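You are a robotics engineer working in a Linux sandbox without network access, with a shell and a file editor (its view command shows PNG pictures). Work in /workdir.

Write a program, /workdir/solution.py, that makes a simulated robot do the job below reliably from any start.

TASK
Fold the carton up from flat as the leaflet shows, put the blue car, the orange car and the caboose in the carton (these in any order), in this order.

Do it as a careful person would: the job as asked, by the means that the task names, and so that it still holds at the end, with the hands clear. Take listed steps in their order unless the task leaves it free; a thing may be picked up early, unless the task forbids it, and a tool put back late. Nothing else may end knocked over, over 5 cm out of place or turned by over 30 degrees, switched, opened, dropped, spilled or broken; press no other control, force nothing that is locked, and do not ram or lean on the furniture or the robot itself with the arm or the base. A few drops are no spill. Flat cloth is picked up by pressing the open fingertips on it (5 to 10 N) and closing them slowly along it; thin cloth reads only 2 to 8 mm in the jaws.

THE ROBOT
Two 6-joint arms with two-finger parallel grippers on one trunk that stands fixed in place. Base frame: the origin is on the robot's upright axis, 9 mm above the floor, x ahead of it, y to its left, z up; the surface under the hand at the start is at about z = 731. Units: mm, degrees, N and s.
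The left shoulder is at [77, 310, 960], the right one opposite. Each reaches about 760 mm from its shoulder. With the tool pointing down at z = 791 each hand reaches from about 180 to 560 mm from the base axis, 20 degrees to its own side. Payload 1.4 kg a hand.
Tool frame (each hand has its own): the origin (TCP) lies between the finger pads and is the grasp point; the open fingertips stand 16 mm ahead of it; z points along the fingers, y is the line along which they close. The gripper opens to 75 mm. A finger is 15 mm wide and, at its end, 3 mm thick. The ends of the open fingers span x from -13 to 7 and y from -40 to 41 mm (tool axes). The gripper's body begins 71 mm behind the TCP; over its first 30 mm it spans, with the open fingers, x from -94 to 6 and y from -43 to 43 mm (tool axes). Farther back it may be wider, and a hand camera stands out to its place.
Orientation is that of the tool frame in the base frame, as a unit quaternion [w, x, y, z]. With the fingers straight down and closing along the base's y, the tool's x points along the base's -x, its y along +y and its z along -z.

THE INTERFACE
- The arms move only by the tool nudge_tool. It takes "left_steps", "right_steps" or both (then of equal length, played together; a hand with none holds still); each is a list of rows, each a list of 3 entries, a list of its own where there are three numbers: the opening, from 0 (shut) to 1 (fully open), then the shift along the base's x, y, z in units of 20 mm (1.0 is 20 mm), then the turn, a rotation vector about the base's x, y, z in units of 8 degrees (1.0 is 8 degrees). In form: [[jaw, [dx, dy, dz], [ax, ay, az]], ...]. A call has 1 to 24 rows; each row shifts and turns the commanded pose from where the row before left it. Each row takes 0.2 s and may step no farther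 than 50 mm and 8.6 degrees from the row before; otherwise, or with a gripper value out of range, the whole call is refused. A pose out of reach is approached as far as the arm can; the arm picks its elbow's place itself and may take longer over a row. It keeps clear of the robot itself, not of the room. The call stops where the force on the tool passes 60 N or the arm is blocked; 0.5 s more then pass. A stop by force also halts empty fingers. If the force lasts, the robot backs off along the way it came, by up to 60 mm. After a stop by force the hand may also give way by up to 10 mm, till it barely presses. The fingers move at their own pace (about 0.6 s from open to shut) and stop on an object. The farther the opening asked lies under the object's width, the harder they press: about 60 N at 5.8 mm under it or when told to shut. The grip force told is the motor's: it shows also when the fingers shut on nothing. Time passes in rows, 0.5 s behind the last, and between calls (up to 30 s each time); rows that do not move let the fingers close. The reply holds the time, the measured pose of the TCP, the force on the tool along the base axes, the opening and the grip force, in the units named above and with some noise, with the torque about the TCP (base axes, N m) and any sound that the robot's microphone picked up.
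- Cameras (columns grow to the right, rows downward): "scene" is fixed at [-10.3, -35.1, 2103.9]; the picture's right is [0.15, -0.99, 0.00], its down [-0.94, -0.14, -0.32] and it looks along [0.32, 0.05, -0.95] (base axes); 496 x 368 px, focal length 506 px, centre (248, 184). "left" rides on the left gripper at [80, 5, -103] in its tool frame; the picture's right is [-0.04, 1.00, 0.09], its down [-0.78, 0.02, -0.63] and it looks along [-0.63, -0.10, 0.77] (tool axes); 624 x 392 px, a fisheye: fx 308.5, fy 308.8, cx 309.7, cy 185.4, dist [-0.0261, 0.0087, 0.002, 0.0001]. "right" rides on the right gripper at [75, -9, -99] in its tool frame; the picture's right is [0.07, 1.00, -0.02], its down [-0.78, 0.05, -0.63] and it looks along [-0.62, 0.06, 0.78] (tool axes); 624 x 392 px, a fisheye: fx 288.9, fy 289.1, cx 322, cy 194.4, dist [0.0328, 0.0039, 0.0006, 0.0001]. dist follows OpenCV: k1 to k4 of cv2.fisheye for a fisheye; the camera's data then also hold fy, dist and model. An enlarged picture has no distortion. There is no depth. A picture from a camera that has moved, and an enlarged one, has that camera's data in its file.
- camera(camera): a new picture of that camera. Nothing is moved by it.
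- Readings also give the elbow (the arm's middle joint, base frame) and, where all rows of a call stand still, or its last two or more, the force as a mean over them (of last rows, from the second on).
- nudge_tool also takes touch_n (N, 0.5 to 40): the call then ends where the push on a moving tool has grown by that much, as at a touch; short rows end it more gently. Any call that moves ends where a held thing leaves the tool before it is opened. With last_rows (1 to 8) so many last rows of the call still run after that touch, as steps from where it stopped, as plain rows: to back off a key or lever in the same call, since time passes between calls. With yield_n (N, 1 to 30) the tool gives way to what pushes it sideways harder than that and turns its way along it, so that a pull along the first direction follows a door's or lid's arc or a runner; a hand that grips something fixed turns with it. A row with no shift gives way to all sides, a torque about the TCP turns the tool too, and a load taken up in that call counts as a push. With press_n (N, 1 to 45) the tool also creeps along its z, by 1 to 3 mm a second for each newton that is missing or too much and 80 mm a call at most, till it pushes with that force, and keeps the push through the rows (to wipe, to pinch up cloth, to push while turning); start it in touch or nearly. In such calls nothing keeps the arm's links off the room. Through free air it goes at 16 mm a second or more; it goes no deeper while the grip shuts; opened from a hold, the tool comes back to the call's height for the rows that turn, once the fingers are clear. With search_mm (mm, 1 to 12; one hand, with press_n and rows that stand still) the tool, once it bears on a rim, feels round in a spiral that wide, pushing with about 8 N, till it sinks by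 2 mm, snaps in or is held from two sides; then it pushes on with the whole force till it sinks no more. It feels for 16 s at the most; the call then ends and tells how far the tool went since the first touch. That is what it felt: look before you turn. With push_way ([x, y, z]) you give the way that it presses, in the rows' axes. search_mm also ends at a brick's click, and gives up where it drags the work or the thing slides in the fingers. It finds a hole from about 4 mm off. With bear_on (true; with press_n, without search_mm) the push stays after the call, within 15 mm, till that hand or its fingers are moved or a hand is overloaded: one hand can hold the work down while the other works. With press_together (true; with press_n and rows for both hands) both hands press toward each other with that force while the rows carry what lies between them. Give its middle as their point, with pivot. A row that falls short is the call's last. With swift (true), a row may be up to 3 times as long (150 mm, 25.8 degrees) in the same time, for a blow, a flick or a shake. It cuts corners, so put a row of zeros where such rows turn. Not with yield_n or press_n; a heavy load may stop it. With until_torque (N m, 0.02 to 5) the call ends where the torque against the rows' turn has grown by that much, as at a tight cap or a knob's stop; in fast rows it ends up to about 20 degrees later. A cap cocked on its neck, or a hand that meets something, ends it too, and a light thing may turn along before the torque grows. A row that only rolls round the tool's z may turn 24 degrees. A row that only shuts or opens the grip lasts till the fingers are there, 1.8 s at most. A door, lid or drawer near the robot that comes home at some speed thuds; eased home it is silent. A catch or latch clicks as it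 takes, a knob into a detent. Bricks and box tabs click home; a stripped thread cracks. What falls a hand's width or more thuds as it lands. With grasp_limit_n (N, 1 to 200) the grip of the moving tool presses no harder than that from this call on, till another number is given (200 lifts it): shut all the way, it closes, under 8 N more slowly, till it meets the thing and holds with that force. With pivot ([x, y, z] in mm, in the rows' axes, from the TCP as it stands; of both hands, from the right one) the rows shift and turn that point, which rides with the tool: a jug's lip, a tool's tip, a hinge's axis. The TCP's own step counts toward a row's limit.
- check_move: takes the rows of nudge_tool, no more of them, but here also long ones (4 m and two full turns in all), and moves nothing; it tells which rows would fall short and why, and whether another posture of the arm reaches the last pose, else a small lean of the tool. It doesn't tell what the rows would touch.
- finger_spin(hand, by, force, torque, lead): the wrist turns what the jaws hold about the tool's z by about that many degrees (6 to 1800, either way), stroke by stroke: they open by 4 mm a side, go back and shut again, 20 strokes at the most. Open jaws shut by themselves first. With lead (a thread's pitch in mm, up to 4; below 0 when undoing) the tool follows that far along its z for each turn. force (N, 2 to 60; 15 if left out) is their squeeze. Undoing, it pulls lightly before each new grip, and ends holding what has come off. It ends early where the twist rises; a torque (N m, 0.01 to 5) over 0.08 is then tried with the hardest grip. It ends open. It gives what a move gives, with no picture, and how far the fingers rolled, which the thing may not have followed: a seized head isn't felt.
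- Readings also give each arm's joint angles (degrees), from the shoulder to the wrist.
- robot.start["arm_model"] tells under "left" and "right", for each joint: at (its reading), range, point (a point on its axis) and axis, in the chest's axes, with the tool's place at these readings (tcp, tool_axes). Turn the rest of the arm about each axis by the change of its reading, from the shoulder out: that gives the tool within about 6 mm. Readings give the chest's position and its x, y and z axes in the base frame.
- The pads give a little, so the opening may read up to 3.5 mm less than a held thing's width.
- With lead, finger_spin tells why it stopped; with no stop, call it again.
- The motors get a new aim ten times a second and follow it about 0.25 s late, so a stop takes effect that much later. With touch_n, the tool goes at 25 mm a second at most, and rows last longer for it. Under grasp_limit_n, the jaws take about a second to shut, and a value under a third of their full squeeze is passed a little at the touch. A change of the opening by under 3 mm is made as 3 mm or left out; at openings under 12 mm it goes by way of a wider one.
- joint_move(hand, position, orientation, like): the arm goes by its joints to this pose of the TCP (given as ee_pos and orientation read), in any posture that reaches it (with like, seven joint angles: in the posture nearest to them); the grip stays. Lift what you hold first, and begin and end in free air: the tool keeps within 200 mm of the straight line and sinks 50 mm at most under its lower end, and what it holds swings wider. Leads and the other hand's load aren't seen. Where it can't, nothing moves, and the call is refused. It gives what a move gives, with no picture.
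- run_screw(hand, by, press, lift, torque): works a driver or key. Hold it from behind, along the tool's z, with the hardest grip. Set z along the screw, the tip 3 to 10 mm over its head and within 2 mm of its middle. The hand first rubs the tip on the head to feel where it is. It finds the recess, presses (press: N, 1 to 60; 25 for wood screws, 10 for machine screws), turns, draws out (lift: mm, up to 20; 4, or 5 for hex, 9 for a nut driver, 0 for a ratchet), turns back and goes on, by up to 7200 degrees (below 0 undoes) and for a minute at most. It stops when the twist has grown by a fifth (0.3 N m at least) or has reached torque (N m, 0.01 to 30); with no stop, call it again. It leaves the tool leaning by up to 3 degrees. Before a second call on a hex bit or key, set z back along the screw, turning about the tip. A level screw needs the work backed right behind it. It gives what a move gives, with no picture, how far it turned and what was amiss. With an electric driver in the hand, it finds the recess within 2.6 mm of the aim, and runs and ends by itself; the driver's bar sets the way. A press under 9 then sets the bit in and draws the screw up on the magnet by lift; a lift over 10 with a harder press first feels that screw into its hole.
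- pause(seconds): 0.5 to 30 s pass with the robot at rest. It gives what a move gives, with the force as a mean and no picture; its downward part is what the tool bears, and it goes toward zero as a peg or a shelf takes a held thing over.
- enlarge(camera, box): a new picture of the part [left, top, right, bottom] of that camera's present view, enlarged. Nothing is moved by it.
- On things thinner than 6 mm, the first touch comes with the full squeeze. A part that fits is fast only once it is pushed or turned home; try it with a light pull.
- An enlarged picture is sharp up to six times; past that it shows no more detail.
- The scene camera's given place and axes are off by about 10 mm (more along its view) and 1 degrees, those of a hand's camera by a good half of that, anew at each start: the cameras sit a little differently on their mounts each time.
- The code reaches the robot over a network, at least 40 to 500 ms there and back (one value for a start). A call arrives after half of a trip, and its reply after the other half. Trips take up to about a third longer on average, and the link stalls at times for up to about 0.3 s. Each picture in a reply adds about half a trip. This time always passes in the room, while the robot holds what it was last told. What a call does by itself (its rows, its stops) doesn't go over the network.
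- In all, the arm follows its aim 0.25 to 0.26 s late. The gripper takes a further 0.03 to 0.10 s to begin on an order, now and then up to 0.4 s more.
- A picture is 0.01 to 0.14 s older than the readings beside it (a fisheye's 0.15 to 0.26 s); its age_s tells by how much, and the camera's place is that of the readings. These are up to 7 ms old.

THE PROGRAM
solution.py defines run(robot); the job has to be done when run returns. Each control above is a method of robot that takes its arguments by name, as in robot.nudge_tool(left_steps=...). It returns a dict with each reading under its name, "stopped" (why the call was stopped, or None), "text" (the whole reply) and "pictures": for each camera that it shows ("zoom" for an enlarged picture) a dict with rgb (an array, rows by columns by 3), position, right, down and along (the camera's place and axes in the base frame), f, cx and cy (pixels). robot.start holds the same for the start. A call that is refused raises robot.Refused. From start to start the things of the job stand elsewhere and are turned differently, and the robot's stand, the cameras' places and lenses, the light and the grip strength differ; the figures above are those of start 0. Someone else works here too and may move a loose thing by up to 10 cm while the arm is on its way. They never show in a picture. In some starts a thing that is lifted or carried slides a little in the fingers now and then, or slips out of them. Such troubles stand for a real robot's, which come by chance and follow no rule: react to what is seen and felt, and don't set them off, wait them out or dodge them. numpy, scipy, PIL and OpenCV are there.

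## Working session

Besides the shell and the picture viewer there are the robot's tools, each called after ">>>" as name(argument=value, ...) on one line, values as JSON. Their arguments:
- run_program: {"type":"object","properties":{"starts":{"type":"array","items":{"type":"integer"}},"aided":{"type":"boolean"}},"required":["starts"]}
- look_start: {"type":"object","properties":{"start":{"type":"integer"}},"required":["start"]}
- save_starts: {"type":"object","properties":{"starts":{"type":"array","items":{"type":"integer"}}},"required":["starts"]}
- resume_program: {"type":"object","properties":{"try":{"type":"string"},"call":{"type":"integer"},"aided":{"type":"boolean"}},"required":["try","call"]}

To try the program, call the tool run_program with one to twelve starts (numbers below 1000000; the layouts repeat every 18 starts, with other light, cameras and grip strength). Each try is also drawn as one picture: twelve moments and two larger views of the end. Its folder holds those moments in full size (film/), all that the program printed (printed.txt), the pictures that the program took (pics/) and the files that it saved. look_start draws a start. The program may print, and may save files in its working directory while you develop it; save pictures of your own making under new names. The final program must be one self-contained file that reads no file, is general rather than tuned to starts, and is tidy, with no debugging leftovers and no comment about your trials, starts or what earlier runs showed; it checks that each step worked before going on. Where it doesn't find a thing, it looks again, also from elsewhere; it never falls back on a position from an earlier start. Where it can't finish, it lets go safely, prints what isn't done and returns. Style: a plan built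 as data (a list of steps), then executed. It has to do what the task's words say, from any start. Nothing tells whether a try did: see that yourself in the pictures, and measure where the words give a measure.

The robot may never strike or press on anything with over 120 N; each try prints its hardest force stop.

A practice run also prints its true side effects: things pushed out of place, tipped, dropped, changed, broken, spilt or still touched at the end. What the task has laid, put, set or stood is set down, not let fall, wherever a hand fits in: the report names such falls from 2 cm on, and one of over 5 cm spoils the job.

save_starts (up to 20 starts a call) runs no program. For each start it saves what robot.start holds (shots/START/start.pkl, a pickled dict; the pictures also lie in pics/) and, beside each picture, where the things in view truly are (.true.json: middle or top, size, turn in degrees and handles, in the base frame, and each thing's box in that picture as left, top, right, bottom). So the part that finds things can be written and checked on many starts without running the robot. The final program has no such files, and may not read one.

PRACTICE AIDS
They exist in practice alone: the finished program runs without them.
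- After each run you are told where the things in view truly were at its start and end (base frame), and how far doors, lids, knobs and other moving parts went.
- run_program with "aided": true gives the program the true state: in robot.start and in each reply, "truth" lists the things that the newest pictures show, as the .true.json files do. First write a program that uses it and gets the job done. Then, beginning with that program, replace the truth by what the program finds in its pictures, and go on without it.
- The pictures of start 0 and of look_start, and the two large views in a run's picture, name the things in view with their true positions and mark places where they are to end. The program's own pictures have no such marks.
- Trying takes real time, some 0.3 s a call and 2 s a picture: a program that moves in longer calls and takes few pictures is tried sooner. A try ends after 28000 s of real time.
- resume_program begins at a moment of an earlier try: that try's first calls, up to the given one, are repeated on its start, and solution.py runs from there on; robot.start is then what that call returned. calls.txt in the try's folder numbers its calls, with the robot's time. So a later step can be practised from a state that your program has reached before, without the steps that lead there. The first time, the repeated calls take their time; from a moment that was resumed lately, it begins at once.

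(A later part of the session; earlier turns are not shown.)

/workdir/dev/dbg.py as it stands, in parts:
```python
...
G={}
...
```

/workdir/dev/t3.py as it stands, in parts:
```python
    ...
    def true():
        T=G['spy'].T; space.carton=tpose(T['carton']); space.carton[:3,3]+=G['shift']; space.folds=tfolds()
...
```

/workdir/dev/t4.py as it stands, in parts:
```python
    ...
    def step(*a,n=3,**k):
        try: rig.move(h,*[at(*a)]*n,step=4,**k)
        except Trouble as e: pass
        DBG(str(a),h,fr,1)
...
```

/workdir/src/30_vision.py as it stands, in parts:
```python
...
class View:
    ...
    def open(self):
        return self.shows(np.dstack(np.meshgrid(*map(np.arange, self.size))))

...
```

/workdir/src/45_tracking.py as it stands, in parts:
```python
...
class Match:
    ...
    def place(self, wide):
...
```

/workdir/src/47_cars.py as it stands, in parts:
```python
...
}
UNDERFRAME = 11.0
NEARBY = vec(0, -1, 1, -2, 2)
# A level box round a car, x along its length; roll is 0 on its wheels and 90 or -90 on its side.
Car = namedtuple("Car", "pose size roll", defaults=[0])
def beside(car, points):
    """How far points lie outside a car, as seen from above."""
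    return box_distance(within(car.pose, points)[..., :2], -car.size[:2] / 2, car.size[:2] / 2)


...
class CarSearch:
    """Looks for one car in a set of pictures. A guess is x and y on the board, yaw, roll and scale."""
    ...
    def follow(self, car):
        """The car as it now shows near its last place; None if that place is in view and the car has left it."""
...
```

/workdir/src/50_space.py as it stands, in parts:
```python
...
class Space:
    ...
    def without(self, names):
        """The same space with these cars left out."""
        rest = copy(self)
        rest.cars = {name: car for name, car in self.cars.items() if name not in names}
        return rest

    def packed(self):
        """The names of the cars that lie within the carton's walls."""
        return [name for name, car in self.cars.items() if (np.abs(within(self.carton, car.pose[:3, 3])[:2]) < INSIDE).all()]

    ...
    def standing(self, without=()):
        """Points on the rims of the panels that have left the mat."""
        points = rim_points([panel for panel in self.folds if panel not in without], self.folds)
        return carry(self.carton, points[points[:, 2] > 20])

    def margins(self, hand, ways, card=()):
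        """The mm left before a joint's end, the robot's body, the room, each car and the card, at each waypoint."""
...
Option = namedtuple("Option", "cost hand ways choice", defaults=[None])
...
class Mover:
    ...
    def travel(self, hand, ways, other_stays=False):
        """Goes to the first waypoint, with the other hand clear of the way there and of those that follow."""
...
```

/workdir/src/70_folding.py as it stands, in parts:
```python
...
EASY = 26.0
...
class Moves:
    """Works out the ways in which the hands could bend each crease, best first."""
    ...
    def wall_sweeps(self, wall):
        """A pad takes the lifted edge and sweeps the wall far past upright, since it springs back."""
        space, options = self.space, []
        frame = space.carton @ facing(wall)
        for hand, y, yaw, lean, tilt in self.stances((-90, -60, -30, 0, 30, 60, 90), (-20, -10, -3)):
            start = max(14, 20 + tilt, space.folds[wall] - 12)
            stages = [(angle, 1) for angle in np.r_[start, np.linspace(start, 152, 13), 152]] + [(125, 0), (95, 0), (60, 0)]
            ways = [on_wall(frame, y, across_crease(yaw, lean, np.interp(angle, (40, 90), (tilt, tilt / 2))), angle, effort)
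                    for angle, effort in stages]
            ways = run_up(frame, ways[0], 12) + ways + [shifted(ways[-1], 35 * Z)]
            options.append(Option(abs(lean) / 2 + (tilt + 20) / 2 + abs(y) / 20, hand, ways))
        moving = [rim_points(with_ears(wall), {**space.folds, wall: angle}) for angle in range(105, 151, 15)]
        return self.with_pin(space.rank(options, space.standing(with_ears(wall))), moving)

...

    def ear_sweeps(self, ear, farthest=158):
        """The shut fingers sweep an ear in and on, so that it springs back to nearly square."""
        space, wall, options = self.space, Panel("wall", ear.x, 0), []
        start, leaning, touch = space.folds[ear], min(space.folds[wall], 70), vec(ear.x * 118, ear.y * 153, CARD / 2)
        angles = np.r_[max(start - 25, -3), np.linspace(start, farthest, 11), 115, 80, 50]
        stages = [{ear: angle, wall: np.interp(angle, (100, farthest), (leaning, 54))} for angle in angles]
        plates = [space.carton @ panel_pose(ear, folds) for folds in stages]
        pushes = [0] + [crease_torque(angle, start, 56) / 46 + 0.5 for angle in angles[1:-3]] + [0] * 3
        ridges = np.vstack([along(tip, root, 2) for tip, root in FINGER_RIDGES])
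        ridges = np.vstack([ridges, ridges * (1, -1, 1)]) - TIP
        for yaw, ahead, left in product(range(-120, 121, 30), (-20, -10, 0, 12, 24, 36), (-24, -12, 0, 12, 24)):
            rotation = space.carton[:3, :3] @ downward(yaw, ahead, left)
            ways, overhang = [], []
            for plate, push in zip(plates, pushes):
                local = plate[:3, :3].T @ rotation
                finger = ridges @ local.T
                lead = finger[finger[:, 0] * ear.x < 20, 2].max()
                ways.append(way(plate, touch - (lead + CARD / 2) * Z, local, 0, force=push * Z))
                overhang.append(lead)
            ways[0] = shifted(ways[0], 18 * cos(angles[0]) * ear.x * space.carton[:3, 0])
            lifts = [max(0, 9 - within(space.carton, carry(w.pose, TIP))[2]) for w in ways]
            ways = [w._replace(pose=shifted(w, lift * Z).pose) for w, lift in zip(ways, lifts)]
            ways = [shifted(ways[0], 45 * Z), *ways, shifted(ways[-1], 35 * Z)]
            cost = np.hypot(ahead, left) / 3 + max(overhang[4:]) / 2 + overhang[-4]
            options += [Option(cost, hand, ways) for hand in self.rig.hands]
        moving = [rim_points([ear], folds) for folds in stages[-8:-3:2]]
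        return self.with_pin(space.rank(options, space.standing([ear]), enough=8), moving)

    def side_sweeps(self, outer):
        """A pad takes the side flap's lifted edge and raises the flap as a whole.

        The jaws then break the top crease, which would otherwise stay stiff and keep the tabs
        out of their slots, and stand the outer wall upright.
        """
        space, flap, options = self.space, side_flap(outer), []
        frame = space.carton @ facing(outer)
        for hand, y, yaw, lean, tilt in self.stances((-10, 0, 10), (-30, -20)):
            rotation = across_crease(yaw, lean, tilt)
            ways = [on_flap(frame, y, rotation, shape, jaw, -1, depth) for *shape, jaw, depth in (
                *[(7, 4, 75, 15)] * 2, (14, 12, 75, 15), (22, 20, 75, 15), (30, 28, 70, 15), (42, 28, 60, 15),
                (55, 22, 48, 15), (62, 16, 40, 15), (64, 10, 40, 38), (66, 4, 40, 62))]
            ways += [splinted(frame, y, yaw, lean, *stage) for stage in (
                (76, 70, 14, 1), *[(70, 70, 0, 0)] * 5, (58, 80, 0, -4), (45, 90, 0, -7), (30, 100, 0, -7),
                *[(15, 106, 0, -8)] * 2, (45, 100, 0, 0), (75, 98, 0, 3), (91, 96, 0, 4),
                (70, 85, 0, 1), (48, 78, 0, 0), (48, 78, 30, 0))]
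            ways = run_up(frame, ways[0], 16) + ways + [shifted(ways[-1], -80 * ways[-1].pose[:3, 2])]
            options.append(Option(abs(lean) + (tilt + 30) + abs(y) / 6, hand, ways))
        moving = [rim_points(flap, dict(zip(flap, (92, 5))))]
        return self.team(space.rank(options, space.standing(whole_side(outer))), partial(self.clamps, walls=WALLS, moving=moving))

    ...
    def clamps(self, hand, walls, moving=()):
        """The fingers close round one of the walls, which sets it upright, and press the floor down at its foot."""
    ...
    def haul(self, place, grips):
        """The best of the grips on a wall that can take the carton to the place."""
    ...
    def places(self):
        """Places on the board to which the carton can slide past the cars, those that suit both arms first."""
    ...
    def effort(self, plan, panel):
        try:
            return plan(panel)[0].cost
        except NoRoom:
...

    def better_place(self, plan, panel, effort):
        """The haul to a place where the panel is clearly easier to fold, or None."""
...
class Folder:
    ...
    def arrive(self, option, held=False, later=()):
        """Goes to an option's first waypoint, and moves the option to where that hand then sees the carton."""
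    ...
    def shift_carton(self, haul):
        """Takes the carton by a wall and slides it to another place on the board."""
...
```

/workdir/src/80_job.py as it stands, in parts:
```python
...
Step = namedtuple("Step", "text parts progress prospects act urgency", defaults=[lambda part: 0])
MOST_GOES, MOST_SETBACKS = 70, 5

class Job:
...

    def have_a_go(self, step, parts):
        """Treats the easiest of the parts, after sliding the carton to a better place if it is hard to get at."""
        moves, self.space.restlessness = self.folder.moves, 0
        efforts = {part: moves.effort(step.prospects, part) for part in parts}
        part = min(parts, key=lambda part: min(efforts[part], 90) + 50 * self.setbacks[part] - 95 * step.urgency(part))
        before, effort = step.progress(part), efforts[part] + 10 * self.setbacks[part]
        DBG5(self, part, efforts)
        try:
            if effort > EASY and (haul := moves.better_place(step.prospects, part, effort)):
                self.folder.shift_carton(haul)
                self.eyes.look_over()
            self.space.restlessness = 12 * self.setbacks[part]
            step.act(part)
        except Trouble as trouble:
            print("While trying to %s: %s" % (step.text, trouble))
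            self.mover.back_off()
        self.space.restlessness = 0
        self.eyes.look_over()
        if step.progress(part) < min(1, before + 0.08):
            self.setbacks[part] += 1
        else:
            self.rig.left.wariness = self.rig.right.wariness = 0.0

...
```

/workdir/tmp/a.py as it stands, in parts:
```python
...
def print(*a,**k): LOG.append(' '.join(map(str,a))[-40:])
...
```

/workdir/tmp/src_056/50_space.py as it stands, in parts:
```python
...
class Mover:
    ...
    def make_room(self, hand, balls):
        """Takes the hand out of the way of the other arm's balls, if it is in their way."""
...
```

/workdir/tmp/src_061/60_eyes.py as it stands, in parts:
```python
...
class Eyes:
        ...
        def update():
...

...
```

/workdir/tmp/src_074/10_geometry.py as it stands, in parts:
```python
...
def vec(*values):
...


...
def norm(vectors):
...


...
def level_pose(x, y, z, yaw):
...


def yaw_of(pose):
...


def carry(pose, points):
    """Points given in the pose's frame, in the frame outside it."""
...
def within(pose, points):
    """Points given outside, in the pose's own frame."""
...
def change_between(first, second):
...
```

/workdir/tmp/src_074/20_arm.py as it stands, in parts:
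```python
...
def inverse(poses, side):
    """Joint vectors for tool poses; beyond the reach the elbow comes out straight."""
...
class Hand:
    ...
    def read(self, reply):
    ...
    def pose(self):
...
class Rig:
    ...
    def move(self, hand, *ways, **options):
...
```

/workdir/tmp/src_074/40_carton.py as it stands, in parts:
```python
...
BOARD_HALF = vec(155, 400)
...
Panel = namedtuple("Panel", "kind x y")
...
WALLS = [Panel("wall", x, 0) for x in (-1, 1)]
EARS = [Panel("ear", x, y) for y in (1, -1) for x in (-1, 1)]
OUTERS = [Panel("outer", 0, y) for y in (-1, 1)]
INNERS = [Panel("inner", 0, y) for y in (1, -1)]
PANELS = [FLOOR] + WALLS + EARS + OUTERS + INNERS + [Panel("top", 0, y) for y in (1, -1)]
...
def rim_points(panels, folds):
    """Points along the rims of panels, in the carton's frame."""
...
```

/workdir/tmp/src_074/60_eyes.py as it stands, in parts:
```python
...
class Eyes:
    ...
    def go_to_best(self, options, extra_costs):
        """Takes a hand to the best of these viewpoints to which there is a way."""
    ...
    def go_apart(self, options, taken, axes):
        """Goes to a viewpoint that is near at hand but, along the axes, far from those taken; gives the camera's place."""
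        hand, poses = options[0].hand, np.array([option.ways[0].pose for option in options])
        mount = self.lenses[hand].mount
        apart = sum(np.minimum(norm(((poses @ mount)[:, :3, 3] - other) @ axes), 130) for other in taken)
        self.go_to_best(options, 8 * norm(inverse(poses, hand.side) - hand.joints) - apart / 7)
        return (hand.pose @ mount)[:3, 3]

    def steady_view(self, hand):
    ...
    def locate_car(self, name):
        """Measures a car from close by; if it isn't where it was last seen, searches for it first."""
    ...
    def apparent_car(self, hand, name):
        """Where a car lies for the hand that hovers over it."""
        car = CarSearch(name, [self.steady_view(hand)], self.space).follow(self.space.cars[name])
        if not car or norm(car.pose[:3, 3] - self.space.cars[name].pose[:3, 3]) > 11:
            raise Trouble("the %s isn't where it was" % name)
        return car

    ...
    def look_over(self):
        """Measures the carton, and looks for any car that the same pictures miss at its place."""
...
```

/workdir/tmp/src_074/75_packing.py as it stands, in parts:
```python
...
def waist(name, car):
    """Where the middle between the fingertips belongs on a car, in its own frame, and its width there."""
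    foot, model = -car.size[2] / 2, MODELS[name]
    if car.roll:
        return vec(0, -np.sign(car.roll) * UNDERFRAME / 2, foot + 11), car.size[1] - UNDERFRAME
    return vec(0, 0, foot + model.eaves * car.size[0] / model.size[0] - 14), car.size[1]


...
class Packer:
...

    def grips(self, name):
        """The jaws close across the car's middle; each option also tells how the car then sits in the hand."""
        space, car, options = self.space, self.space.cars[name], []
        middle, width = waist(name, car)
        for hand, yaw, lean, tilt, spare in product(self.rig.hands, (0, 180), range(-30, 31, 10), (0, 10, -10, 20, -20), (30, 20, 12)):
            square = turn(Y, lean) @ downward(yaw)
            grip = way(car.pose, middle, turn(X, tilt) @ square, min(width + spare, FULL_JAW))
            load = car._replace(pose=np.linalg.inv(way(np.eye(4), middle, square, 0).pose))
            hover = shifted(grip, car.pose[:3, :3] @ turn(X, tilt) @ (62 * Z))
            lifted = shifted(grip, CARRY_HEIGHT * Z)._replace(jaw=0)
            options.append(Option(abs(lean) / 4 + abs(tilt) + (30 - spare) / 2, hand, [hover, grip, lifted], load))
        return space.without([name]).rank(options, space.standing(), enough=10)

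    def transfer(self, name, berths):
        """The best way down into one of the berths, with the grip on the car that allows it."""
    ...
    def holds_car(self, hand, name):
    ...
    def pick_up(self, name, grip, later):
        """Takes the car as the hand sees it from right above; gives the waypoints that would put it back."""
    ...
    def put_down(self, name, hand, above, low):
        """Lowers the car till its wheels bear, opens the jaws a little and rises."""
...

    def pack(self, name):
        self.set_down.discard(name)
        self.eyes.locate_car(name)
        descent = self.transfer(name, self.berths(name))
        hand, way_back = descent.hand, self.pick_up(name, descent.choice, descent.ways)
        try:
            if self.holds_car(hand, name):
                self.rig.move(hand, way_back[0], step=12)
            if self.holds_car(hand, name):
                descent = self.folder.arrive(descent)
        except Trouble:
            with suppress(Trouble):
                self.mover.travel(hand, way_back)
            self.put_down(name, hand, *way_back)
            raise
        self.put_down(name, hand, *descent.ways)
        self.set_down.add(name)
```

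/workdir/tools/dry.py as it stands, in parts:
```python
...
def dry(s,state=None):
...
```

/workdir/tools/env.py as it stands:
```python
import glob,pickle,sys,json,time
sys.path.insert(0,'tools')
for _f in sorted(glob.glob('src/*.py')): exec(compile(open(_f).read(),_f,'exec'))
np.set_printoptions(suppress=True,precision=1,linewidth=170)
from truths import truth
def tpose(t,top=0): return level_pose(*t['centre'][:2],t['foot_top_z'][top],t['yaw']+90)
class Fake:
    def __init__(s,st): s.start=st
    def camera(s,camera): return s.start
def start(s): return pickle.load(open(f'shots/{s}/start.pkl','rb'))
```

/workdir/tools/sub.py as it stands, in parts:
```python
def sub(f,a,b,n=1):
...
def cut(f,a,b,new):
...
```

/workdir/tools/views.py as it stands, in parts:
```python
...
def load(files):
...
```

```bash
cd /workdir && ps aux | grep "tmp/a.py" | grep -v grep | wc -l; cat tmp/o1 tmp/o2; cat tmp/a.py; cat dev/dbg.py
```

```text
2
22 [268. 178.] 31 3 w+0 47|w+0 47|w+0 5|ack wall: no free way for the right hand|w+0 8|w-0 56|w-0 56|w-0 56|e-- 14|e++ 19|e+- 20|e-+ inf|r ears in: the hands have no room for it|e-+ inf|r ears in: the hands have no room for it|e-+ inf|r ears in: the hands have no room for it|e-+ inf|r ears in: the hands have no room for it|e-+ inf|r ears in: the hands have no room for it|one: fold the four ears in (1 of 4 left)|done: raise the side walls (2 of 2 left)|over till their tabs click (2 of 2 left)|put the cars in the carton (3 of 3 left) [7, -81, 106] 204s
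1 [413. 116.] 13 3 w-0 10|w-0 10|w-0 10|w+0 16|w+0 16|w+0 10|e-+ 14|e++ 14|e-- 15|e+- 20|o0+ 0|o0- 10|i0+ 0|i0+ 0|i0- 10|i0- 1|bl 9|ca 0|or 8 [-48, 45, -2] 117s
0 [407.  32.] -3 3 w+0 15|w+0 15|w+0 15|w-0 15|w-0 15|w-0 15|e-+ 14|e-- 15|e++ 21|e+- 17|o0- 0|o0+ 2|i0+ 0|i0+ 0|i0- 0|i0- 0|bl 2|ca 2|or 2 [-48, 45, -2] 152s
9 [319. 146.] -1 3 w+0 21|w+0 21|w+0 10|w-0 inf|MOVED 378 183 0|w-0 9|w-0 9|e-+ 11|e-- 18|e+- 40|MOVED 349 122 6|e++ 17|o0+ 0|o0- inf|MOVED 378 183 0|i0+ inf|MOVED 363 142 6|i0+ 0|i0- 24|i0- 0|bl 20|ca 0|or 20 [-48, 46, 0] 149s
exec(open('tools/dry.py').read())
_print=print
def print(*a,**k): LOG.append(' '.join(map(str,a))[-40:])
box='box' in sys.argv
for a in [a for a in sys.argv[1:] if a!='box']:
    s,*d=map(int,a.split(',')); job=dry(s,'runs/058_start8/state_438.pkl' if box else None); space=job.space; t=time.time(); LOG.clear()
    if box: job.folder.clicked=set(INNERS)
    if d: space.carton=space.board@level_pose(d[0],d[1],0,d[2])
    c=space.carton; job.execute(); job.finish()
    _print(a,c[:2,3].round(),round(yaw_of(c)),len(space.cars),'|'.join(LOG),[round(within(space.carton,c.pose[:3,3])[0]) for c in space.cars.values()],'%.0fs'%(time.time()-t),flush=True)
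import pickle,time,zlib
np.set_printoptions(suppress=True,precision=1,linewidth=200)
class Spy:
    def __init__(s,r): s.r=r; s.start=r.start; s.Refused=r.Refused; s.T={}; s.n=0; s.note(r.start); s.seen=set(); s.pics=[]; s.t=0
    def note(s,r):
        for t in r.get('truth',[]): s.T[t['name']]=t
        s.t=r.get('time_s',0) or getattr(s,'t',0)
    def __getattr__(s,k):
        def f(**kw):
            r=getattr(s.r,k)(**kw); s.note(r); s.n+=1
            if k=='nudge_tool':
                for l in r['text'].split('\n'):
                    if not l.startswith(('time_s','head pan','stops so far','left_','right_','chest','left joints allow','right joints allow','hardest')): print('  !',s.n,l[:170])
            if k=='check_move' and 'fall short' in r['text']:
                G['short']=G.get('short',0)+1
                if G['short'] in (1,2,9,30): print('  !',s.n,'CHECK',len(list(kw.values())[0]),list(kw)[0][0],r['text'][-420:].replace('\n',' '))
            if k=='nudge_tool': G['short']=0
            if k in('camera','enlarge') and 'space' in G:
                rig,space=G['rig'],G['space']
                pickle.dump(dict(n=s.n,cam=kw['camera'],pic=list(r['pictures'].values())[0],T=s.T,shift=G['shift'],hands=[(h.errors,h.reading,h.width,h.jaw) for h in rig.hands],casts=[h.cast for h in rig.hands],cars={k:tuple(v) for k,v in space.cars.items()},loads=[h.load and tuple(h.load) for h in rig.hands],
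                    carton=space.carton,board=space.board,folds={tuple(k):v for k,v in space.folds.items()},tag=G.get('tag')),open('view_%03d.pkl'%s.n,'wb'))
            return r
        return f
G={}
def tpose(t,top=0): return level_pose(*t['centre'][:2],t['foot_top_z'][top],t['yaw']+90)
def tfolds(T=None):
    T=T or G['spy'].T; g=lambda n:T.get('carton '+n,{}).get('now',0); S={1:'left ',-1:'right '}; F={-1:'front ',1:'back '}
    f={p:g(F[p.x]+'wall') for p in WALLS}; f.update({p:g(S[p.y]+F[p.x]+'ear') for p in EARS}); f.update({p:g(S[p.y]+'outer wall') for p in OUTERS})
    f.update({p:g(S[p.y]+'wall top')+g(S[p.y]+'inner wall') for p in INNERS}); return f
def angles():
    T=G['spy'].T; c=T.get('carton')
    now={''.join(w[0] for w in n.split()[1:]):round(t['now']) for n,t in sorted(T.items()) if n.startswith('carton') and 'now' in t}
    if c: now['c']=(*map(int,c['centre']),int(c['yaw']))
    ang=' '.join('%s=%s'%(k,v) for k,v in now.items() if v!=G.get('now',{}).get(k,0)); G['now']=now
    return ang
_P=print
def print(*a): open('log.txt','a').write(' '.join(map(str,a))+'\n')
def DBG(tag,hand,frame,inner,goal=None):
    R=frame[:3,:3].T@hand.pose[:3,:3]
    p=within(frame,carry(hand.pose,pad(R,hand.width,inner)))
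    if goal is not None: p=frame[:3,:3].T@(hand.pose[:3,3]-goal.pose[:3,3])
    if 'hook' in G and tag[0]=='w': G['hook']()
    print(G['spy'].n,tag,hand.name[0],p,'w%.0f g%.0f'%(hand.width,hand.squeeze),'F',(frame[:3,:3].T@hand.force).round().astype(int),'H%.0f'%G['rig'].other(hand).force[2],angles())
def SPLIT(w,n=0): k=G.get('split',99) if not n or G.get('split',99)==99 else n; return [(a,min(len(w),a+k)) for a in range(0,len(w),k)]
def zoom(rig,P,mm=150):
    v=G['scene']; u=v.project(P); h=mm*v.focal[0]/norm(P-v.pose[:3,3])
    rig.robot.enlarge(camera='scene',box=[max(0,u[0]-h*1.35),max(0,u[1]-h),min(496,u[0]+h*1.35),min(368,u[1]+h)])
def tcars(space):
    T=G['spy'].T; d=G['shift']
    for n in('blue car','orange car','caboose'):
        if n in T: space.cars[n]=Car(d@level_pose(*T[n]['centre'],T[n]['yaw']),vec(*T[n]['size']))
def tcarton(space):
    p=G['shift']@tpose(G['spy'].T['carton']); p[2,3]=space.carton[2,3]; space.carton=p
def save(job):
    rig,space=job.rig,job.space
    pickle.dump(dict(n=G['spy'].n,T=G['spy'].T,hands=[(h.errors,h.command,h.jaw) for h in rig.hands],casts=[h.cast for h in rig.hands],cars={k:tuple(v) for k,v in space.cars.items()},
      deeds={tuple(k):[d.__name__ for d in v] for k,v in job.folder.deeds.items()},clicked=[tuple(p) for p in job.folder.clicked],set_down=job.packer.set_down,carton=space.carton,board=space.board,folds={tuple(k):v for k,v in space.folds.items()},shift=G['shift']),open('state_%d.pkl'%G['spy'].n,'wb'))
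def carerr(n,c,rel=None):
    t=G['spy'].T.get(n)
    if not t or 'shift' not in G: return n[:2]+'?'
    tp=G['shift']@level_pose(*t['centre'],t['yaw'])
    if rel is not None: tp=rel@tp
    return '%s[%s y%d r%d L%+d]'%(n[:2],I(within(tp,c.pose[:3,3])),(yaw_of(c.pose)-yaw_of(tp)+90)%180-90,c.roll,c.size[0]-t['size'][0])
def boot(robot,state=None):
    G['spy']=spy=Spy(robot); job=Job(spy); rig,space,eyes=job.rig,job.space,job.eyes; G['t0']=time.time(); G['job']=job
    lo,lc,fc=eyes.look_over,eyes.locate_car,eyes.find_cars
    def look():
        G['tag']='look'; lo(); G['tag']=None; save(job); tf=tfolds(); t=ttrue(); angles()
        print(spy.n,'t%.0f r%.0f c%.0f'%(spy.t,time.time()-G['t0'],time.process_time()),'LOOK',I(tf.values()),'err',I([space.folds[k]-tf[k] for k in tf]),'|',I(change_between(t,space.carton)[[0,1,5]]),
          *['%s(%s t%d)%s'%(n[:2],I(within(tpose(spy.T['carton']),vec(*spy.T[n]['centre']))),spy.T[n]['tilt'],carerr(n,space.cars[n],space.carton@np.linalg.inv(t))[2:]) for n in space.packed()])
    def locate(n):
        tag=G.get('tag'); G['tag']='car'; lc(n); G['tag']=tag; print(spy.n,'located',carerr(n,space.cars[n]))
    def find(ns):
        if 'shift' not in G:
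            d=change_between(tpose(spy.T['carton']),space.carton); G['shift']=space.carton@np.linalg.inv(tpose(spy.T['carton'])); G['rig'],G['space']=rig,space
            print('carton',d,'board',change_between(tpose(spy.T['stock box kit board'],1),space.board)-d)
        tag=G.get('tag'); G['tag']='cars'; fc(ns); G['tag']=tag; print(spy.n,'found',*[carerr(n,c) for n,c in space.cars.items()])
    eyes.look_over,eyes.locate_car,eyes.find_cars=look,locate,find
    if state:
        s=pickle.loads(state); spy.T={**s['T'],**spy.T}; spy.n+=s['n']; space.carton,space.board,G['shift']=s['carton'],s['board'],s['shift']; space.folds={Panel(*k):v for k,v in s['folds'].items()}
        eyes.folds_seen=dict(space.folds); G['rig'],G['space']=rig,space
        for h,v in zip(rig.hands,s['hands']): h.errors,h.command,h.jaw=v; h.goal=h.here
        if 'casts' in s:
            for h,c in zip(rig.hands,s['casts']): h.cast=c
            space.cars={k:Car(*v) for k,v in s['cars'].items()}; job.folder.clicked={Panel(*p) for p in s['clicked']}; job.packer.set_down=s['set_down']
            job.folder.deeds={p:[getattr(job.folder,d) for d in s.get('deeds',{}).get(tuple(p),['press_home']*(p in job.folder.clicked))] for p in INNERS}
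        else:
            tcars(space); job.folder.clicked={p for p in INNERS if space.folds[p]>ROLLED}
            for h in rig.hands:
                v=eyes.lenses[h]; v.pose=h.camera_pose(v); v.take_white(carry(space.carton,vec(*product(range(-50,51,10),range(-70,71,10),[CARD])))); h.cast=v.cast
    else:
        eyes.survey(); save(job)
    return job
def I(v): return ' '.join('%d'%round(x) for x in v)
def ttrue():
    p=G['shift']@tpose(G['spy'].T['carton']); p[2,3]=G['space'].carton[2,3]; return p
def DBG2(m,hand):
    tip=hand.pose[:3,3]; print(G['spy'].n,'hover %s sh%.2f'%(hand.name[0],m.share()),within(m.carton,tip+m.slips[0][:3])-within(G['space'].carton,tip),m.slips[0][3:])
def DBG3(cs,score,due,new,old):
    n=[k for k,m in MODELS.items() if m is cs.model][0]
    if G.get('tag')!='look' or score<.35*due: print(G['spy'].n,'follow',carerr(n,new),'%.2f of %.0f'%(score/due,due),I(within(old.pose,new.pose[:3,3])))
def DBG4(m,k):
    if k>1 or m.share()<.85: print(G['spy'].n,'match %d sh%.2f'%(k,m.share()))
def DBG5(job,part,efforts):
    print('==',part if isinstance(part,str) else ' '.join(map(str,part)),'%.0f'%efforts[part],'sb%d'%job.setbacks[part])
    if sum(job.setbacks.values())>G.get('most',4): raise Trouble('dev stop')
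    G['split']=G.get('splits',{}).get(getattr(part,'kind',0),99)
```

```bash
cd /workdir && cat tools/dry.py; ls shots/22 shots/22/pics shots/4/pics; cat tools/sub.py
```

```text
# planner without the simulator: hands go exactly where they are told
import glob
exec(open('tools/env.py').read())
def DBG(*a): pass
def SPLIT(w,n=0): return [(0,len(w))]
LOG=[]; G={}
def I(v): return ' '.join('%d'%round(x) for x in v)
def DBG5(job,part,efforts): LOG.append((part[:2] if isinstance(part,str) else part.kind[0]+''.join('-0+'[k+1] for k in part[1:]))+' %.0f'%efforts[part])
def _play(self,paths,*a,**k):
    for h,w in paths.items():
        h.joints=h.solve([w[-1]])[0][0]; h.reading=h.command=forward(h.joints,h.side)[0]; h.jaw=w[-1].jaw; h.goal=w[-1]
        h.width=36 if k.get('grasp_limit_n')==CAR_GRIP or h.load else max(h.jaw,h.jaw+15 if h.jaw==47 else 0)
    self.clicks+=2*(k.get('grasp_limit_n')==50)
Rig.play=_play; Rig.allows=lambda *a:True
Eyes.apparent_carton=lambda s,h,held:s.space.carton
Eyes.apparent_car=lambda s,h,n:s.space.cars[n]
Eyes.locate_car=Eyes.look_over=lambda *a:None
_sc=Folder.shift_carton
def sc(s,h): _sc(s,h); c=s.space.carton; LOG.append('MOVED %d %d %d'%(*c[:2,3],yaw_of(c)))
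Folder.shift_carton=sc
def dry(s,state=None):
    job=Job(Fake(start(s))); T=truth(s); space=job.space; space.carton,space.board=tpose(T['carton']),tpose(T['stock box kit board'],1)
    for n in MODELS:
        if n in T: space.cars[n]=Car(level_pose(*T[n]['centre'],T[n]['yaw']),vec(*T[n]['size']),90*(T[n]['tilt']>45))
    if state:
        st=pickle.load(open(state,'rb')); space.folds={Panel(*k):v for k,v in st['folds'].items()}
    return job
shots/22:
pics
start.pkl

shots/22/pics:
000_left.json
000_left.png
000_left.true.json
000_right.json
000_right.png
000_right.true.json
000_scene.json
000_scene.png
000_scene.true.json

shots/4/pics:
000_left.json
000_left.png
000_left.true.json
000_right.json
000_right.png
000_right.true.json
000_scene.json
000_scene.png
000_scene.true.json
def sub(f,a,b,n=1):
    import glob
    f=glob.glob('/workdir/src/%s*.py'%f)[0] if isinstance(f,int) else f
    s=open(f).read(); assert s.count(a)>=1,(f,a); assert n!=1 or s.count(a)==1,('many',a); open(f,'w').write(s.replace(a,b))
def cut(f,a,b,new):
    import glob
    f=glob.glob('/workdir/src/%s*.py'%f)[0] if isinstance(f,int) else f
    s=open(f).read(); i=s.index(a); j=s.index(b,i+1) if b else len(s); open(f,'w').write(s[:i]+new+s[j:])
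```

View /workdir/shots/22/pics/000_scene.png

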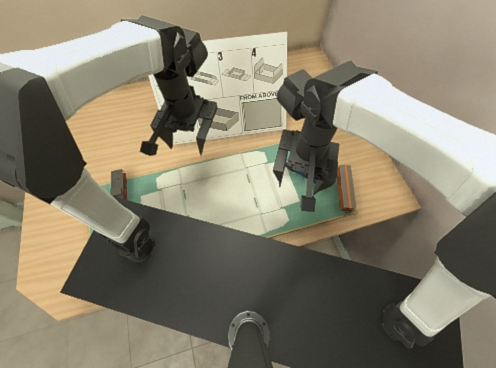

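```bash
cd /workdir && pkill -f "tmp/a.py 22"; cat > tmp/b.py <<'E'
exec(open('tools/dry.py').read())
for s in map(int,sys.argv[1:]):
    job=dry(s); space=job.space; m=job.folder.moves
    print(s,'board',space.board[:3,3].round(),round(yaw_of(space.board)),'carton in board',within(space.board,space.carton[:3,3]).round(),{n[:2]:(within(space.board,c.pose[:3,3]).round(),round(yaw_of(c.pose)-yaw_of(space.board))) for n,c in space.cars.items()})
    space.folds.update({w:72 for w in WALLS})
    pl=m.places(); print(len(pl),[(p.choice[:2,3].round().tolist(),round(yaw_of(p.choice))) for p in pl[:5]])
    grips=sorted((g for h in job.rig.hands for g in m.clamps(h,WALLS)),key=cost_of)[:80]; print(len(grips),Counter((g.hand.name,g.choice.x) for g in grips))
E
OMP_NUM_THREADS=1 python3 tmp/b.py 22 4 40
```

```text
22 board [266. 177. 744.] 31 carton in board [ 2. -0.  0.] {'bl': (array([   9., -290.,   25.]), -139), 'or': (array([ -79., -382.,   26.]), -200), 'ca': (array([108., 292.,  26.]), -182)}
58 [([253.0, 169.0], 12), ([243.0, 186.0], 0), ([256.0, 194.0], 6), ([281.0, 210.0], 12), ([230.0, 179.0], 6)]
71 Counter({('left', 1): 67, ('right', -1): 2, ('left', -1): 1, ('right', 1): 1})
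4 board [266. 177. 744.] 31 carton in board [ 2. -0.  0.] {'bl': (array([   9., -290.,   25.]), -139), 'or': (array([ -80., -381.,   26.]), -200), 'ca': (array([109., 292.,  26.]), -182)}
59 [([253.0, 169.0], 12), ([243.0, 186.0], 0), ([256.0, 194.0], 6), ([281.0, 210.0], 12), ([230.0, 179.0], 6)]
71 Counter({('left', 1): 67, ('right', -1): 2, ('left', -1): 1, ('right', 1): 1})
40 board [266. 177. 744.] 31 carton in board [ 2. -0.  0.] {'bl': (array([   8., -289.,   25.]), -139), 'or': (array([ -80., -381.,   26.]), -200), 'ca': (array([109., 292.,  26.]), -182)}
56 [([253.0, 169.0], 12), ([243.0, 186.0], 0), ([256.0, 194.0], 6), ([281.0, 210.0], 12), ([230.0, 179.0], 6)]
71 Counter({('left', 1): 67, ('right', -1): 2, ('left', -1): 1, ('right', 1): 1})
```

```bash
cd /workdir && cat > tmp/b.py <<'E'
exec(open('tools/dry.py').read())
job=dry(22); space=job.space; m=job.folder.moves
space.folds.update({w:72 for w in WALLS}); here=space.carton
grips=sorted((g for h in job.rig.hands for g in m.clamps(h,WALLS)),key=cost_of)[:80]
places=m.places(); f0=dict(space.folds)
k=0
while places and k<14:
    k+=1; place=places[0].choice
    places=[o for o in places if norm(change_between(place,o.choice)*(1,1,0,0,0,3))>30]
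    space.carton=here; space.folds=dict(f0)
    try: h=m.haul(place,grips).cost
    except NoRoom: h=np.inf
    space.carton=place
    e=[m.effort(m.ear_sweeps,Panel('ear',-1,1))]
    space.folds.update({p:80 for p in EARS}); space.folds.update({w:62 for w in WALLS})
    e+=[m.effort(m.side_sweeps,p) for p in OUTERS]
    space.folds.update({p:50 for p in OUTERS}); space.folds.update({p:25 for p in INNERS})
    e+=[m.effort(m.rolls,p) for p in INNERS]
    print(place[:2,3].round(),round(yaw_of(place)),within(space.board,place[:3,3])[:2].round(),'haul %.0f'%h,np.round(e),flush=True)
E
OMP_NUM_THREADS=1 timeout 570 python3 tmp/b.py; cat tmp/o2
```

```text
[253. 169.] 12 [-15.   0.] haul 0 [inf  0. 29. inf inf]
[243. 186.] 0 [-15.  20.] haul 0 [inf 12. 37. inf inf]
[281. 210.] 12 [30. 20.] haul 0 [inf  3. inf inf inf]
[227. 154.] 18 [-45.   0.] haul 0 [inf  2. inf inf inf]
[307. 225.] 24 [60. 20.] haul 3 [inf inf inf inf inf]
[256. 194.] 18 [-0. 20.] haul 0 [inf  2. inf inf inf]
[245. 211.] 6 [-0. 40.] haul 0 [inf 13. inf inf inf]
[284. 234.] 18 [45. 40.] haul 0 [inf 20. inf inf inf]
[230. 179.] 24 [-30.  20.] haul 0 [inf  2. inf inf inf]
[220. 196.] 12 [-30.  40.] haul 0 [inf 10. inf inf inf]
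[258. 219.] 24 [15. 40.] haul 0 [inf 19. inf inf inf]
[194. 180.] 24 [-60.  40.] haul 0 [inf inf inf inf inf]
[197. 205.] 18 [-45.  60.] haul 0 [inf 14. inf inf inf]
0 [407.  32.] -3 3 w+0 15|w+0 15|w+0 15|w-0 15|w-0 15|w-0 15|e-+ 14|e-- 15|e++ 21|e+- 17|o0- 0|o0+ 2|i0+ 0|i0+ 0|i0- 0|i0- 0|bl 2|ca 2|or 2 [-48, 45, -2] 152s
9 [319. 146.] -1 3 w+0 21|w+0 21|w+0 10|w-0 inf|MOVED 378 183 0|w-0 9|w-0 9|e-+ 11|e-- 18|e+- 40|MOVED 349 122 6|e++ 17|o0+ 0|o0- inf|MOVED 378 183 0|i0+ inf|MOVED 363 142 6|i0+ 0|i0- 24|i0- 0|bl 20|ca 0|or 20 [-48, 46, 0] 149s
10 [409.  99.] -4 3 w-0 5|w-0 5|w-0 5|w+0 44|MOVED 390 117 0|w+0 6|w+0 6|e-+ 14|e++ 14|e+- 15|e-- 15|o0+ 0|o0- 45|MOVED 391 157 0|i0+ 0|i0+ 0|i0- 5|i0- 0|bl 8|ca 0|or 8 [-48, 45, -2] 149s
```

```bash
cd /workdir && sed -i "s/^space.folds.update({w:72 for w in WALLS}); here/del space.cars['blue car']; &/; s/k<14/k<10/" tmp/b.py && OMP_NUM_THREADS=1 timeout 570 python3 tmp/b.py; tail -n +4 tmp/o2
```

```text
[354.  90.] 12 [  30. -120.] haul 0 [35. inf  6.  0. 46.]
[333. 124.] 12 [ 30. -80.] haul 0 [inf 10. 10.  4.  5.]
[356. 114.] 18 [  45. -100.] haul 0 [inf 28.  3.  0.  0.]
[379. 105.] 24 [  60. -120.] haul 3 [30.  5.  2. inf inf]
[328.  74.] 6 [  -0. -120.] haul 0 [inf inf  4.  0. inf]
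[307. 108.] 6 [  0. -80.] haul 0 [inf 25. 10. inf inf]
[305.  84.] 0 [ -15. -100.] haul 0 [inf inf 10. inf inf]
[284. 118.] 0 [-15. -60.] haul 0 [inf  5. 14. inf inf]
[359. 139.] 24 [ 60. -80.] haul 3 [inf 12. 15. inf inf]
[335. 149.] 18 [ 45. -60.] haul 0 [inf  2. 16.  0.  0.]
11 [429. -65.] -25 3 w-0 6|w-0 6|w-0 5|w+0 17|w+0 17|w+0 17|e-+ 14|e-- 17|e+- 20|e++ 24|o0- 29|MOVED 420 -57 0|o0+ 32|MOVED 409 -74 0|i0+ 5|i0+ 0|i0- 10|i0- 0|bl 5|or 0|ca 5 [48, -48, 0] 107s
12 [446.  56.] 21 3 w-0 5|w-0 5|w-0 5|w+0 20|w+0 20|w+0 20|e-+ 14|e-- 15|e++ 18|e+- 62|MOVED 390 86 24|o0+ 0|o0- 2|i0- 2|i0+ 0|i0+ 0|i0- 0|bl 0|ca 0|or 0 [-48, 45, -2] 98s
```

```bash
cd /workdir && cat > tmp/e.py <<'E'
exec(open('tools/sub.py').read())
sub(75,'''        return vec(0, -np.sign(car.roll) * UNDERFRAME / 2, foot + 11), car.size[1] - UNDERFRAME
''','''        return vec(0, -np.sign(car.roll) * WHEELS / 2, foot + 11), car.size[1] - WHEELS
''')
sub(47,'UNDERFRAME = 11.0\n','WHEELS, UNDERFRAME = 4.0, 11.0\n')
sub(60,'''        apart = sum(np.minimum(norm(((poses @ mount)[:, :3, 3] - other) @ axes), 130) for other in taken)
        self.go_to_best(options, 8 * norm(inverse(poses, hand.side) - hand.joints) - apart / 7)
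''','''        apart = sum(np.interp(norm(((poses @ mount)[:, :3, 3] - other) @ axes), (0, 35, 130), (-20, 5, 19)) for other in taken)
        self.go_to_best(options, 8 * norm(inverse(poses, hand.side) - hand.joints) - apart)
''')
sub(60,'''        car = CarSearch(name, [self.steady_view(hand)], self.space).follow(self.space.cars[name])
        if not car or norm(car.pose[:3, 3] - self.space.cars[name].pose[:3, 3]) > 11:
''','''        known = self.space.cars[name]
        car = CarSearch(name, [self.steady_view(hand)], self.space).follow(known)
        if not car or norm(within(known.pose, car.pose[:3, 3]) / (20, 12, 15)) > 1:
''')
sub(75,'''    def grips(self, name):''','''    def sidings(self, name):
        """Places for a car along its own end of the board, clear of the carton and of the other cars."""
        space, car = self.space, self.space.cars[name]
        end = np.sign(within(space.board, car.pose[:3, 3])[1]) * (BOARD_HALF[1] - 25)
        taken = np.vstack([carry(space.carton, rim_points(PANELS, space.folds)), *map(footprint, space.without([name]).cars.values())])
        poses = [space.board @ level_pose(x, end, car.size[2] / 2, yaw) for x, yaw in product(range(-90, 91, 30), (0, 180))]
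        return [pose for pose in poses if beside(Car(pose, car.size + (24, 50, 0)), taken).min() > 0]

    def grips(self, name):''')
cut(75,'    def pack(self, name):',None,'''    def move_car(self, name, places):
        """Carries a car to one of the places that a function gives for it; if that fails, it goes back."""
        self.eyes.locate_car(name)
        descent = self.transfer(name, places(name))
        hand, way_back = descent.hand, self.pick_up(name, descent.choice, descent.ways)
        try:
            if self.holds_car(hand, name):
                self.rig.move(hand, way_back[0], step=12)
            if self.holds_car(hand, name):
                descent = self.folder.arrive(descent)
        except Trouble:
            with suppress(Trouble):
                self.mover.travel(hand, way_back)
            self.put_down(name, hand, *way_back)
            raise
        self.put_down(name, hand, *descent.ways)

    def pack(self, name):
        self.set_down.discard(name)
        self.move_car(name, self.berths)
        self.set_down.add(name)

    def hindrance(self):
        """The car that most keeps the carton from sliding to a good place, if there is one and it can go elsewhere."""
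        def cost_without(*names):
            return min(map(cost_of, Moves(self.rig, self.space.without(names)).places()), default=np.inf)

        movable = [name for name in self.space.without(self.space.packed()).cars if self.sidings(name)]
        name = min(movable, key=cost_without, default=None)
        return name if name and cost_without(name) < cost_without() - 5 else None


''')
sub(80,'''    def have_a_go(self, step, parts):
        """Treats the easiest of the parts, after sliding the carton to a better place if it is hard to get at."""
''','''    def make_room(self, step, part, effort):
        """Slides the carton to where the part is easier to get at; if nothing else helps, a car is set aside for that."""
        haul = self.folder.moves.better_place(step.prospects, part, effort)
        if not haul and effort == np.inf and (name := self.packer.hindrance()):
            self.packer.move_car(name, self.packer.sidings)
            self.eyes.look_over()
            haul = self.folder.moves.better_place(step.prospects, part, effort)
        if haul:
            self.folder.shift_carton(haul)
            self.eyes.look_over()

    def have_a_go(self, step, parts):
        """Treats the easiest of the parts, and looks whether that has brought it on."""
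''')
sub(80,'''            if effort > EASY and (haul := moves.better_place(step.prospects, part, effort)):
                self.folder.shift_carton(haul)
                self.eyes.look_over()
''','''            if effort > EASY:
                self.make_room(step, part, effort)
''')
sub(80,'MOST_GOES, MOST_SETBACKS = 70, 5','MOST_GOES, MOST_SETBACKS = 80, 8')
E
python3 tmp/e.py && grep -n "robot\." src/*.py && OMP_NUM_THREADS=1 timeout 570 python3 tmp/a.py 22; tail -n +6 tmp/o2
```

```text
src/20_arm.py:181:        self.left, self.right = Hand("left", 1, robot.start), Hand("right", -1, robot.start)
src/20_arm.py:204:        return "fall short" not in self.robot.check_move(**{hand.name + "_steps": rows})["text"]
src/20_arm.py:211:            reply = self.robot.nudge_tool(**{hand.name + "_steps": batch[hand] for hand in batch}, **options)
src/20_arm.py:248:        view = View(self.robot.camera(camera=hand.name)["pictures"][hand.name])
src/20_arm.py:258:        view = View(self.robot.camera(camera="scene")["pictures"]["scene"])
src/70_folding.py:110:    """Grows as the carton lies farther from square in front of the robot."""
22 [268. 178.] 31 3 w+0 47|w+0 47|w+0 5|ack wall: no free way for the right hand|w+0 8|w-0 56|w-0 56|w-0 56|e-- 14|e++ 19|e+- 20|e-+ inf|r ears in: the hands have no room for it|e-+ inf|r ears in: the hands have no room for it|e-+ inf|r ears in: the hands have no room for it|e-+ inf|r ears in: the hands have no room for it|e-+ inf|r ears in: the hands have no room for it|e-+ inf|r ears in: the hands have no room for it|e-+ inf|r ears in: the hands have no room for it|e-+ inf|r ears in: the hands have no room for it|one: fold the four ears in (1 of 4 left)|done: raise the side walls (2 of 2 left)|over till their tabs click (2 of 2 left)|put the cars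 in the carton (3 of 3 left) [106, 88, -92] 334s
13 [459. 112.] -8 3 w-0 6|w-0 11|w-0 0|w+0 inf|MOVED 397 128 6|w+0 15|w+0 15|e-+ 14|e++ 14|e-- 15|e+- 17|o0+ 0|o0- 32|MOVED 424 152 -5|i0+ 15|i0+ 0|i0- 15|i0- 0|bl 43|MOVED 394 148 6|ca 2|or 8 [-48, 45, -2] 103s
14 [480.  43.] -10 3 w-0 16|w-0 21|w-0 2|w+0 inf|MOVED 466 45 -18|w+0 27|w+0 27|e-- 17|e+- 20|e++ 44|MOVED 453 23 -18|e-+ 19|o0- 0|o0+ 10|i0+ 5|i0+ 0|i0- 0|i0- 0|bl 5|ca 5|or 5 [-48, 45, -2] 108s
15 [479. -78.] -3 3 w-0 10|w-0 11|w-0 10|w+0 inf|MOVED 432 -10 -6|w+0 20|w+0 20|e-- 11|e+- 14|e-+ 15|e++ 31|MOVED 446 -12 5|o0- 0|o0+ 0|i0- 0|i0+ 0|i0+ 0|i0- 0|bl 18|or 8|ca 18 [-48, 48, 0] 90s
```

```bash
cd /workdir && cat > tmp/b.py <<'E'
exec(open('tools/dry.py').read())
job=dry(22); space=job.space; m=job.folder.moves
space.cars={}; space.folds.update({w:72 for w in WALLS})
_r=Moves.with_pin
def wp(s,options,moving):
    G['n']=(len(options),round(options[0].cost) if options else 0,options[0].hand.name[0] if options else ''); return _r(s,options,moving)
Moves.with_pin=wp
for yaw in (-24,-12,0,12,24,36):
  out=[]
  for x,y in ((30,-100),(60,-100),(60,-60),(75,0)):
    space.carton=level_pose(*carry(space.board,vec(x,y,0)),yaw)
    out.append('%s %.0f %s'%(space.carton[:2,3].round(),m.effort(m.ear_sweeps,Panel('ear',-1,1)),G['n']))
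  print(yaw,' | '.join(out),flush=True)
E
OMP_NUM_THREADS=1 timeout 570 python3 tmp/b.py;  tail -n +9 tmp/o2
```

```text
-24 [343. 107.] 14 (99, 11, 'l') | [369. 122.] 11 (96, 11, 'l') | [348. 156.] 11 (81, 11, 'l') | [330. 216.] 14 (51, 14, 'l')
-12 [343. 107.] 13 (82, 11, 'l') | [369. 122.] 13 (99, 11, 'l') | [348. 156.] 11 (76, 11, 'l') | [330. 216.] 11 (57, 11, 'l')
0 [343. 107.] 15 (40, 15, 'l') | [369. 122.] 13 (78, 11, 'l') | [348. 156.] 15 (44, 15, 'l') | [330. 216.] 22 (6, 22, 'l')
12 [343. 107.] inf (0, 0, '') | [369. 122.] 21 (32, 21, 'l') | [348. 156.] inf (0, 0, '') | [330. 216.] inf (0, 0, '')
24 [343. 107.] inf (0, 0, '') | [369. 122.] 51 (2, 51, 'l') | [348. 156.] inf (0, 0, '') | [330. 216.] inf (0, 0, '')
36 [343. 107.] inf (0, 0, '') | [369. 122.] inf (0, 0, '') | [348. 156.] inf (0, 0, '') | [330. 216.] inf (0, 0, '')
```

```bash
cd /workdir; tail -n +9 tmp/o2; python3 - <<'E'
import json
for t in json.load(open('shots/22/pics/000_scene.true.json')):
    if not t['name'].startswith('carton '): print({k:v for k,v in t.items() if k in('name','centre','size','yaw')})
E
cat > tmp/b.py <<'E'
src=open('tools/dry.py').read()
exec(src)
import inspect,textwrap
s=open('src/70_folding.py').read(); i=s.index('    def ear_sweeps'); j=s.index('    def side_sweeps')
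f=textwrap.dedent(s[i:j]).replace('range(-120, 121, 30), (-20, -10, 0, 12, 24, 36), (-24, -12, 0, 12, 24)','range(-180, 180, 30), (-40,-30,-20, -10, 0, 12), (-36,-24, -12, 0, 12, 24,36)').replace('Option(cost, hand, ways)','Option(cost, hand, ways,(yaw,ahead,left))').replace('    moving = [','    G["all"]=options\n    moving = [')
exec(f); Moves.ear_sweeps=ear_sweeps
job=dry(22); space=job.space; m=job.folder.moves
space.cars={}; space.folds.update({w:72 for w in WALLS}); ear=Panel('ear',-1,1)
for x,y,yaw in ((30,-100,12),(15,-100,6),(30,0,12),(-15,-100,0)):
    space.carton=level_pose(*carry(space.board,vec(x,y,0)),yaw)
    e=m.effort(m.ear_sweeps,ear); print(space.carton[:2,3].round(),yaw,e)
    R=[]
    for o in G['all']:
        if o.hand.side>0:
            M=space.margins(o.hand,o.ways,space.standing([ear])); k=np.unravel_index(M.argmin(),M.shape); R.append((round(M.min()),o.choice,tuple(map(int,k)),round(o.cost)))
    print(sorted(R)[::-1][:6])
E
OMP_NUM_THREADS=1 timeout 570 python3 tmp/b.py
```

```text
16 [350.  21.] 9 3 w+0 8|w+0 8|w+0 8|w-0 29|MOVED 377 26 0|back wall: no free way for the left hand|w-0 28|MOVED 347 -42 -18|w-0 13|w-0 13|e-+ 14|e++ 19|e+- 20|e-- inf|MOVED 367 3 -5|o0+ 10|o0- 14|i0+ 0|i0+ 0|i0- 0|i0- 0|bl 0|ca 0|or 0 [-48, 45, -1] 182s
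[343. 107.] 12 inf
[(-3, (-90, -20, 12), (1, 1), 38), (-6, (-60, -40, 24), (1, 1), 46), (-6, (-90, -20, 0), (1, 1), 30), (-6, (-90, -30, 12), (11, 2), 41), (-6, (-90, -30, 0), (1, 1), 38), (-6, (-90, -30, -12), (1, 1), 31)]
[330.  99.] 6 inf
[(-4, (-90, -30, -36), (1, 1), 29), (-5, (-90, -30, -24), (1, 1), 28), (-6, (-60, -40, 24), (1, 1), 46), (-6, (-90, -20, 12), (1, 1), 38), (-6, (-90, -30, 12), (11, 2), 41), (-6, (-90, -30, 0), (1, 1), 38)]
[292. 192.] 12 inf
[(-48, (90, 0, 12), (1, 1), 18), (-48, (90, -10, 12), (1, 1), 21), (-49, (90, -10, 24), (1, 1), 28), (-49, (-90, 0, 12), (1, 1), 31), (-49, (-90, 0, 0), (1, 1), 19), (-49, (-90, -10, 12), (1, 1), 34)]
[305.  84.] 0 inf
[(-12, (-60, -20, 36), (11, 1), 45), (-13, (-60, -30, 36), (1, 1), 46), (-14, (-60, -20, 24), (11, 1), 41), (-15, (-60, -30, 24), (11, 1), 43), (-15, (-60, -40, 36), (1, 1), 48), (-15, (-90, -30, -36), (1, 1), 29)]Traceback (most recent call last):
  File "<stdin>", line 3, in <module>
TypeError: string indices must be integers, not 'str'
```

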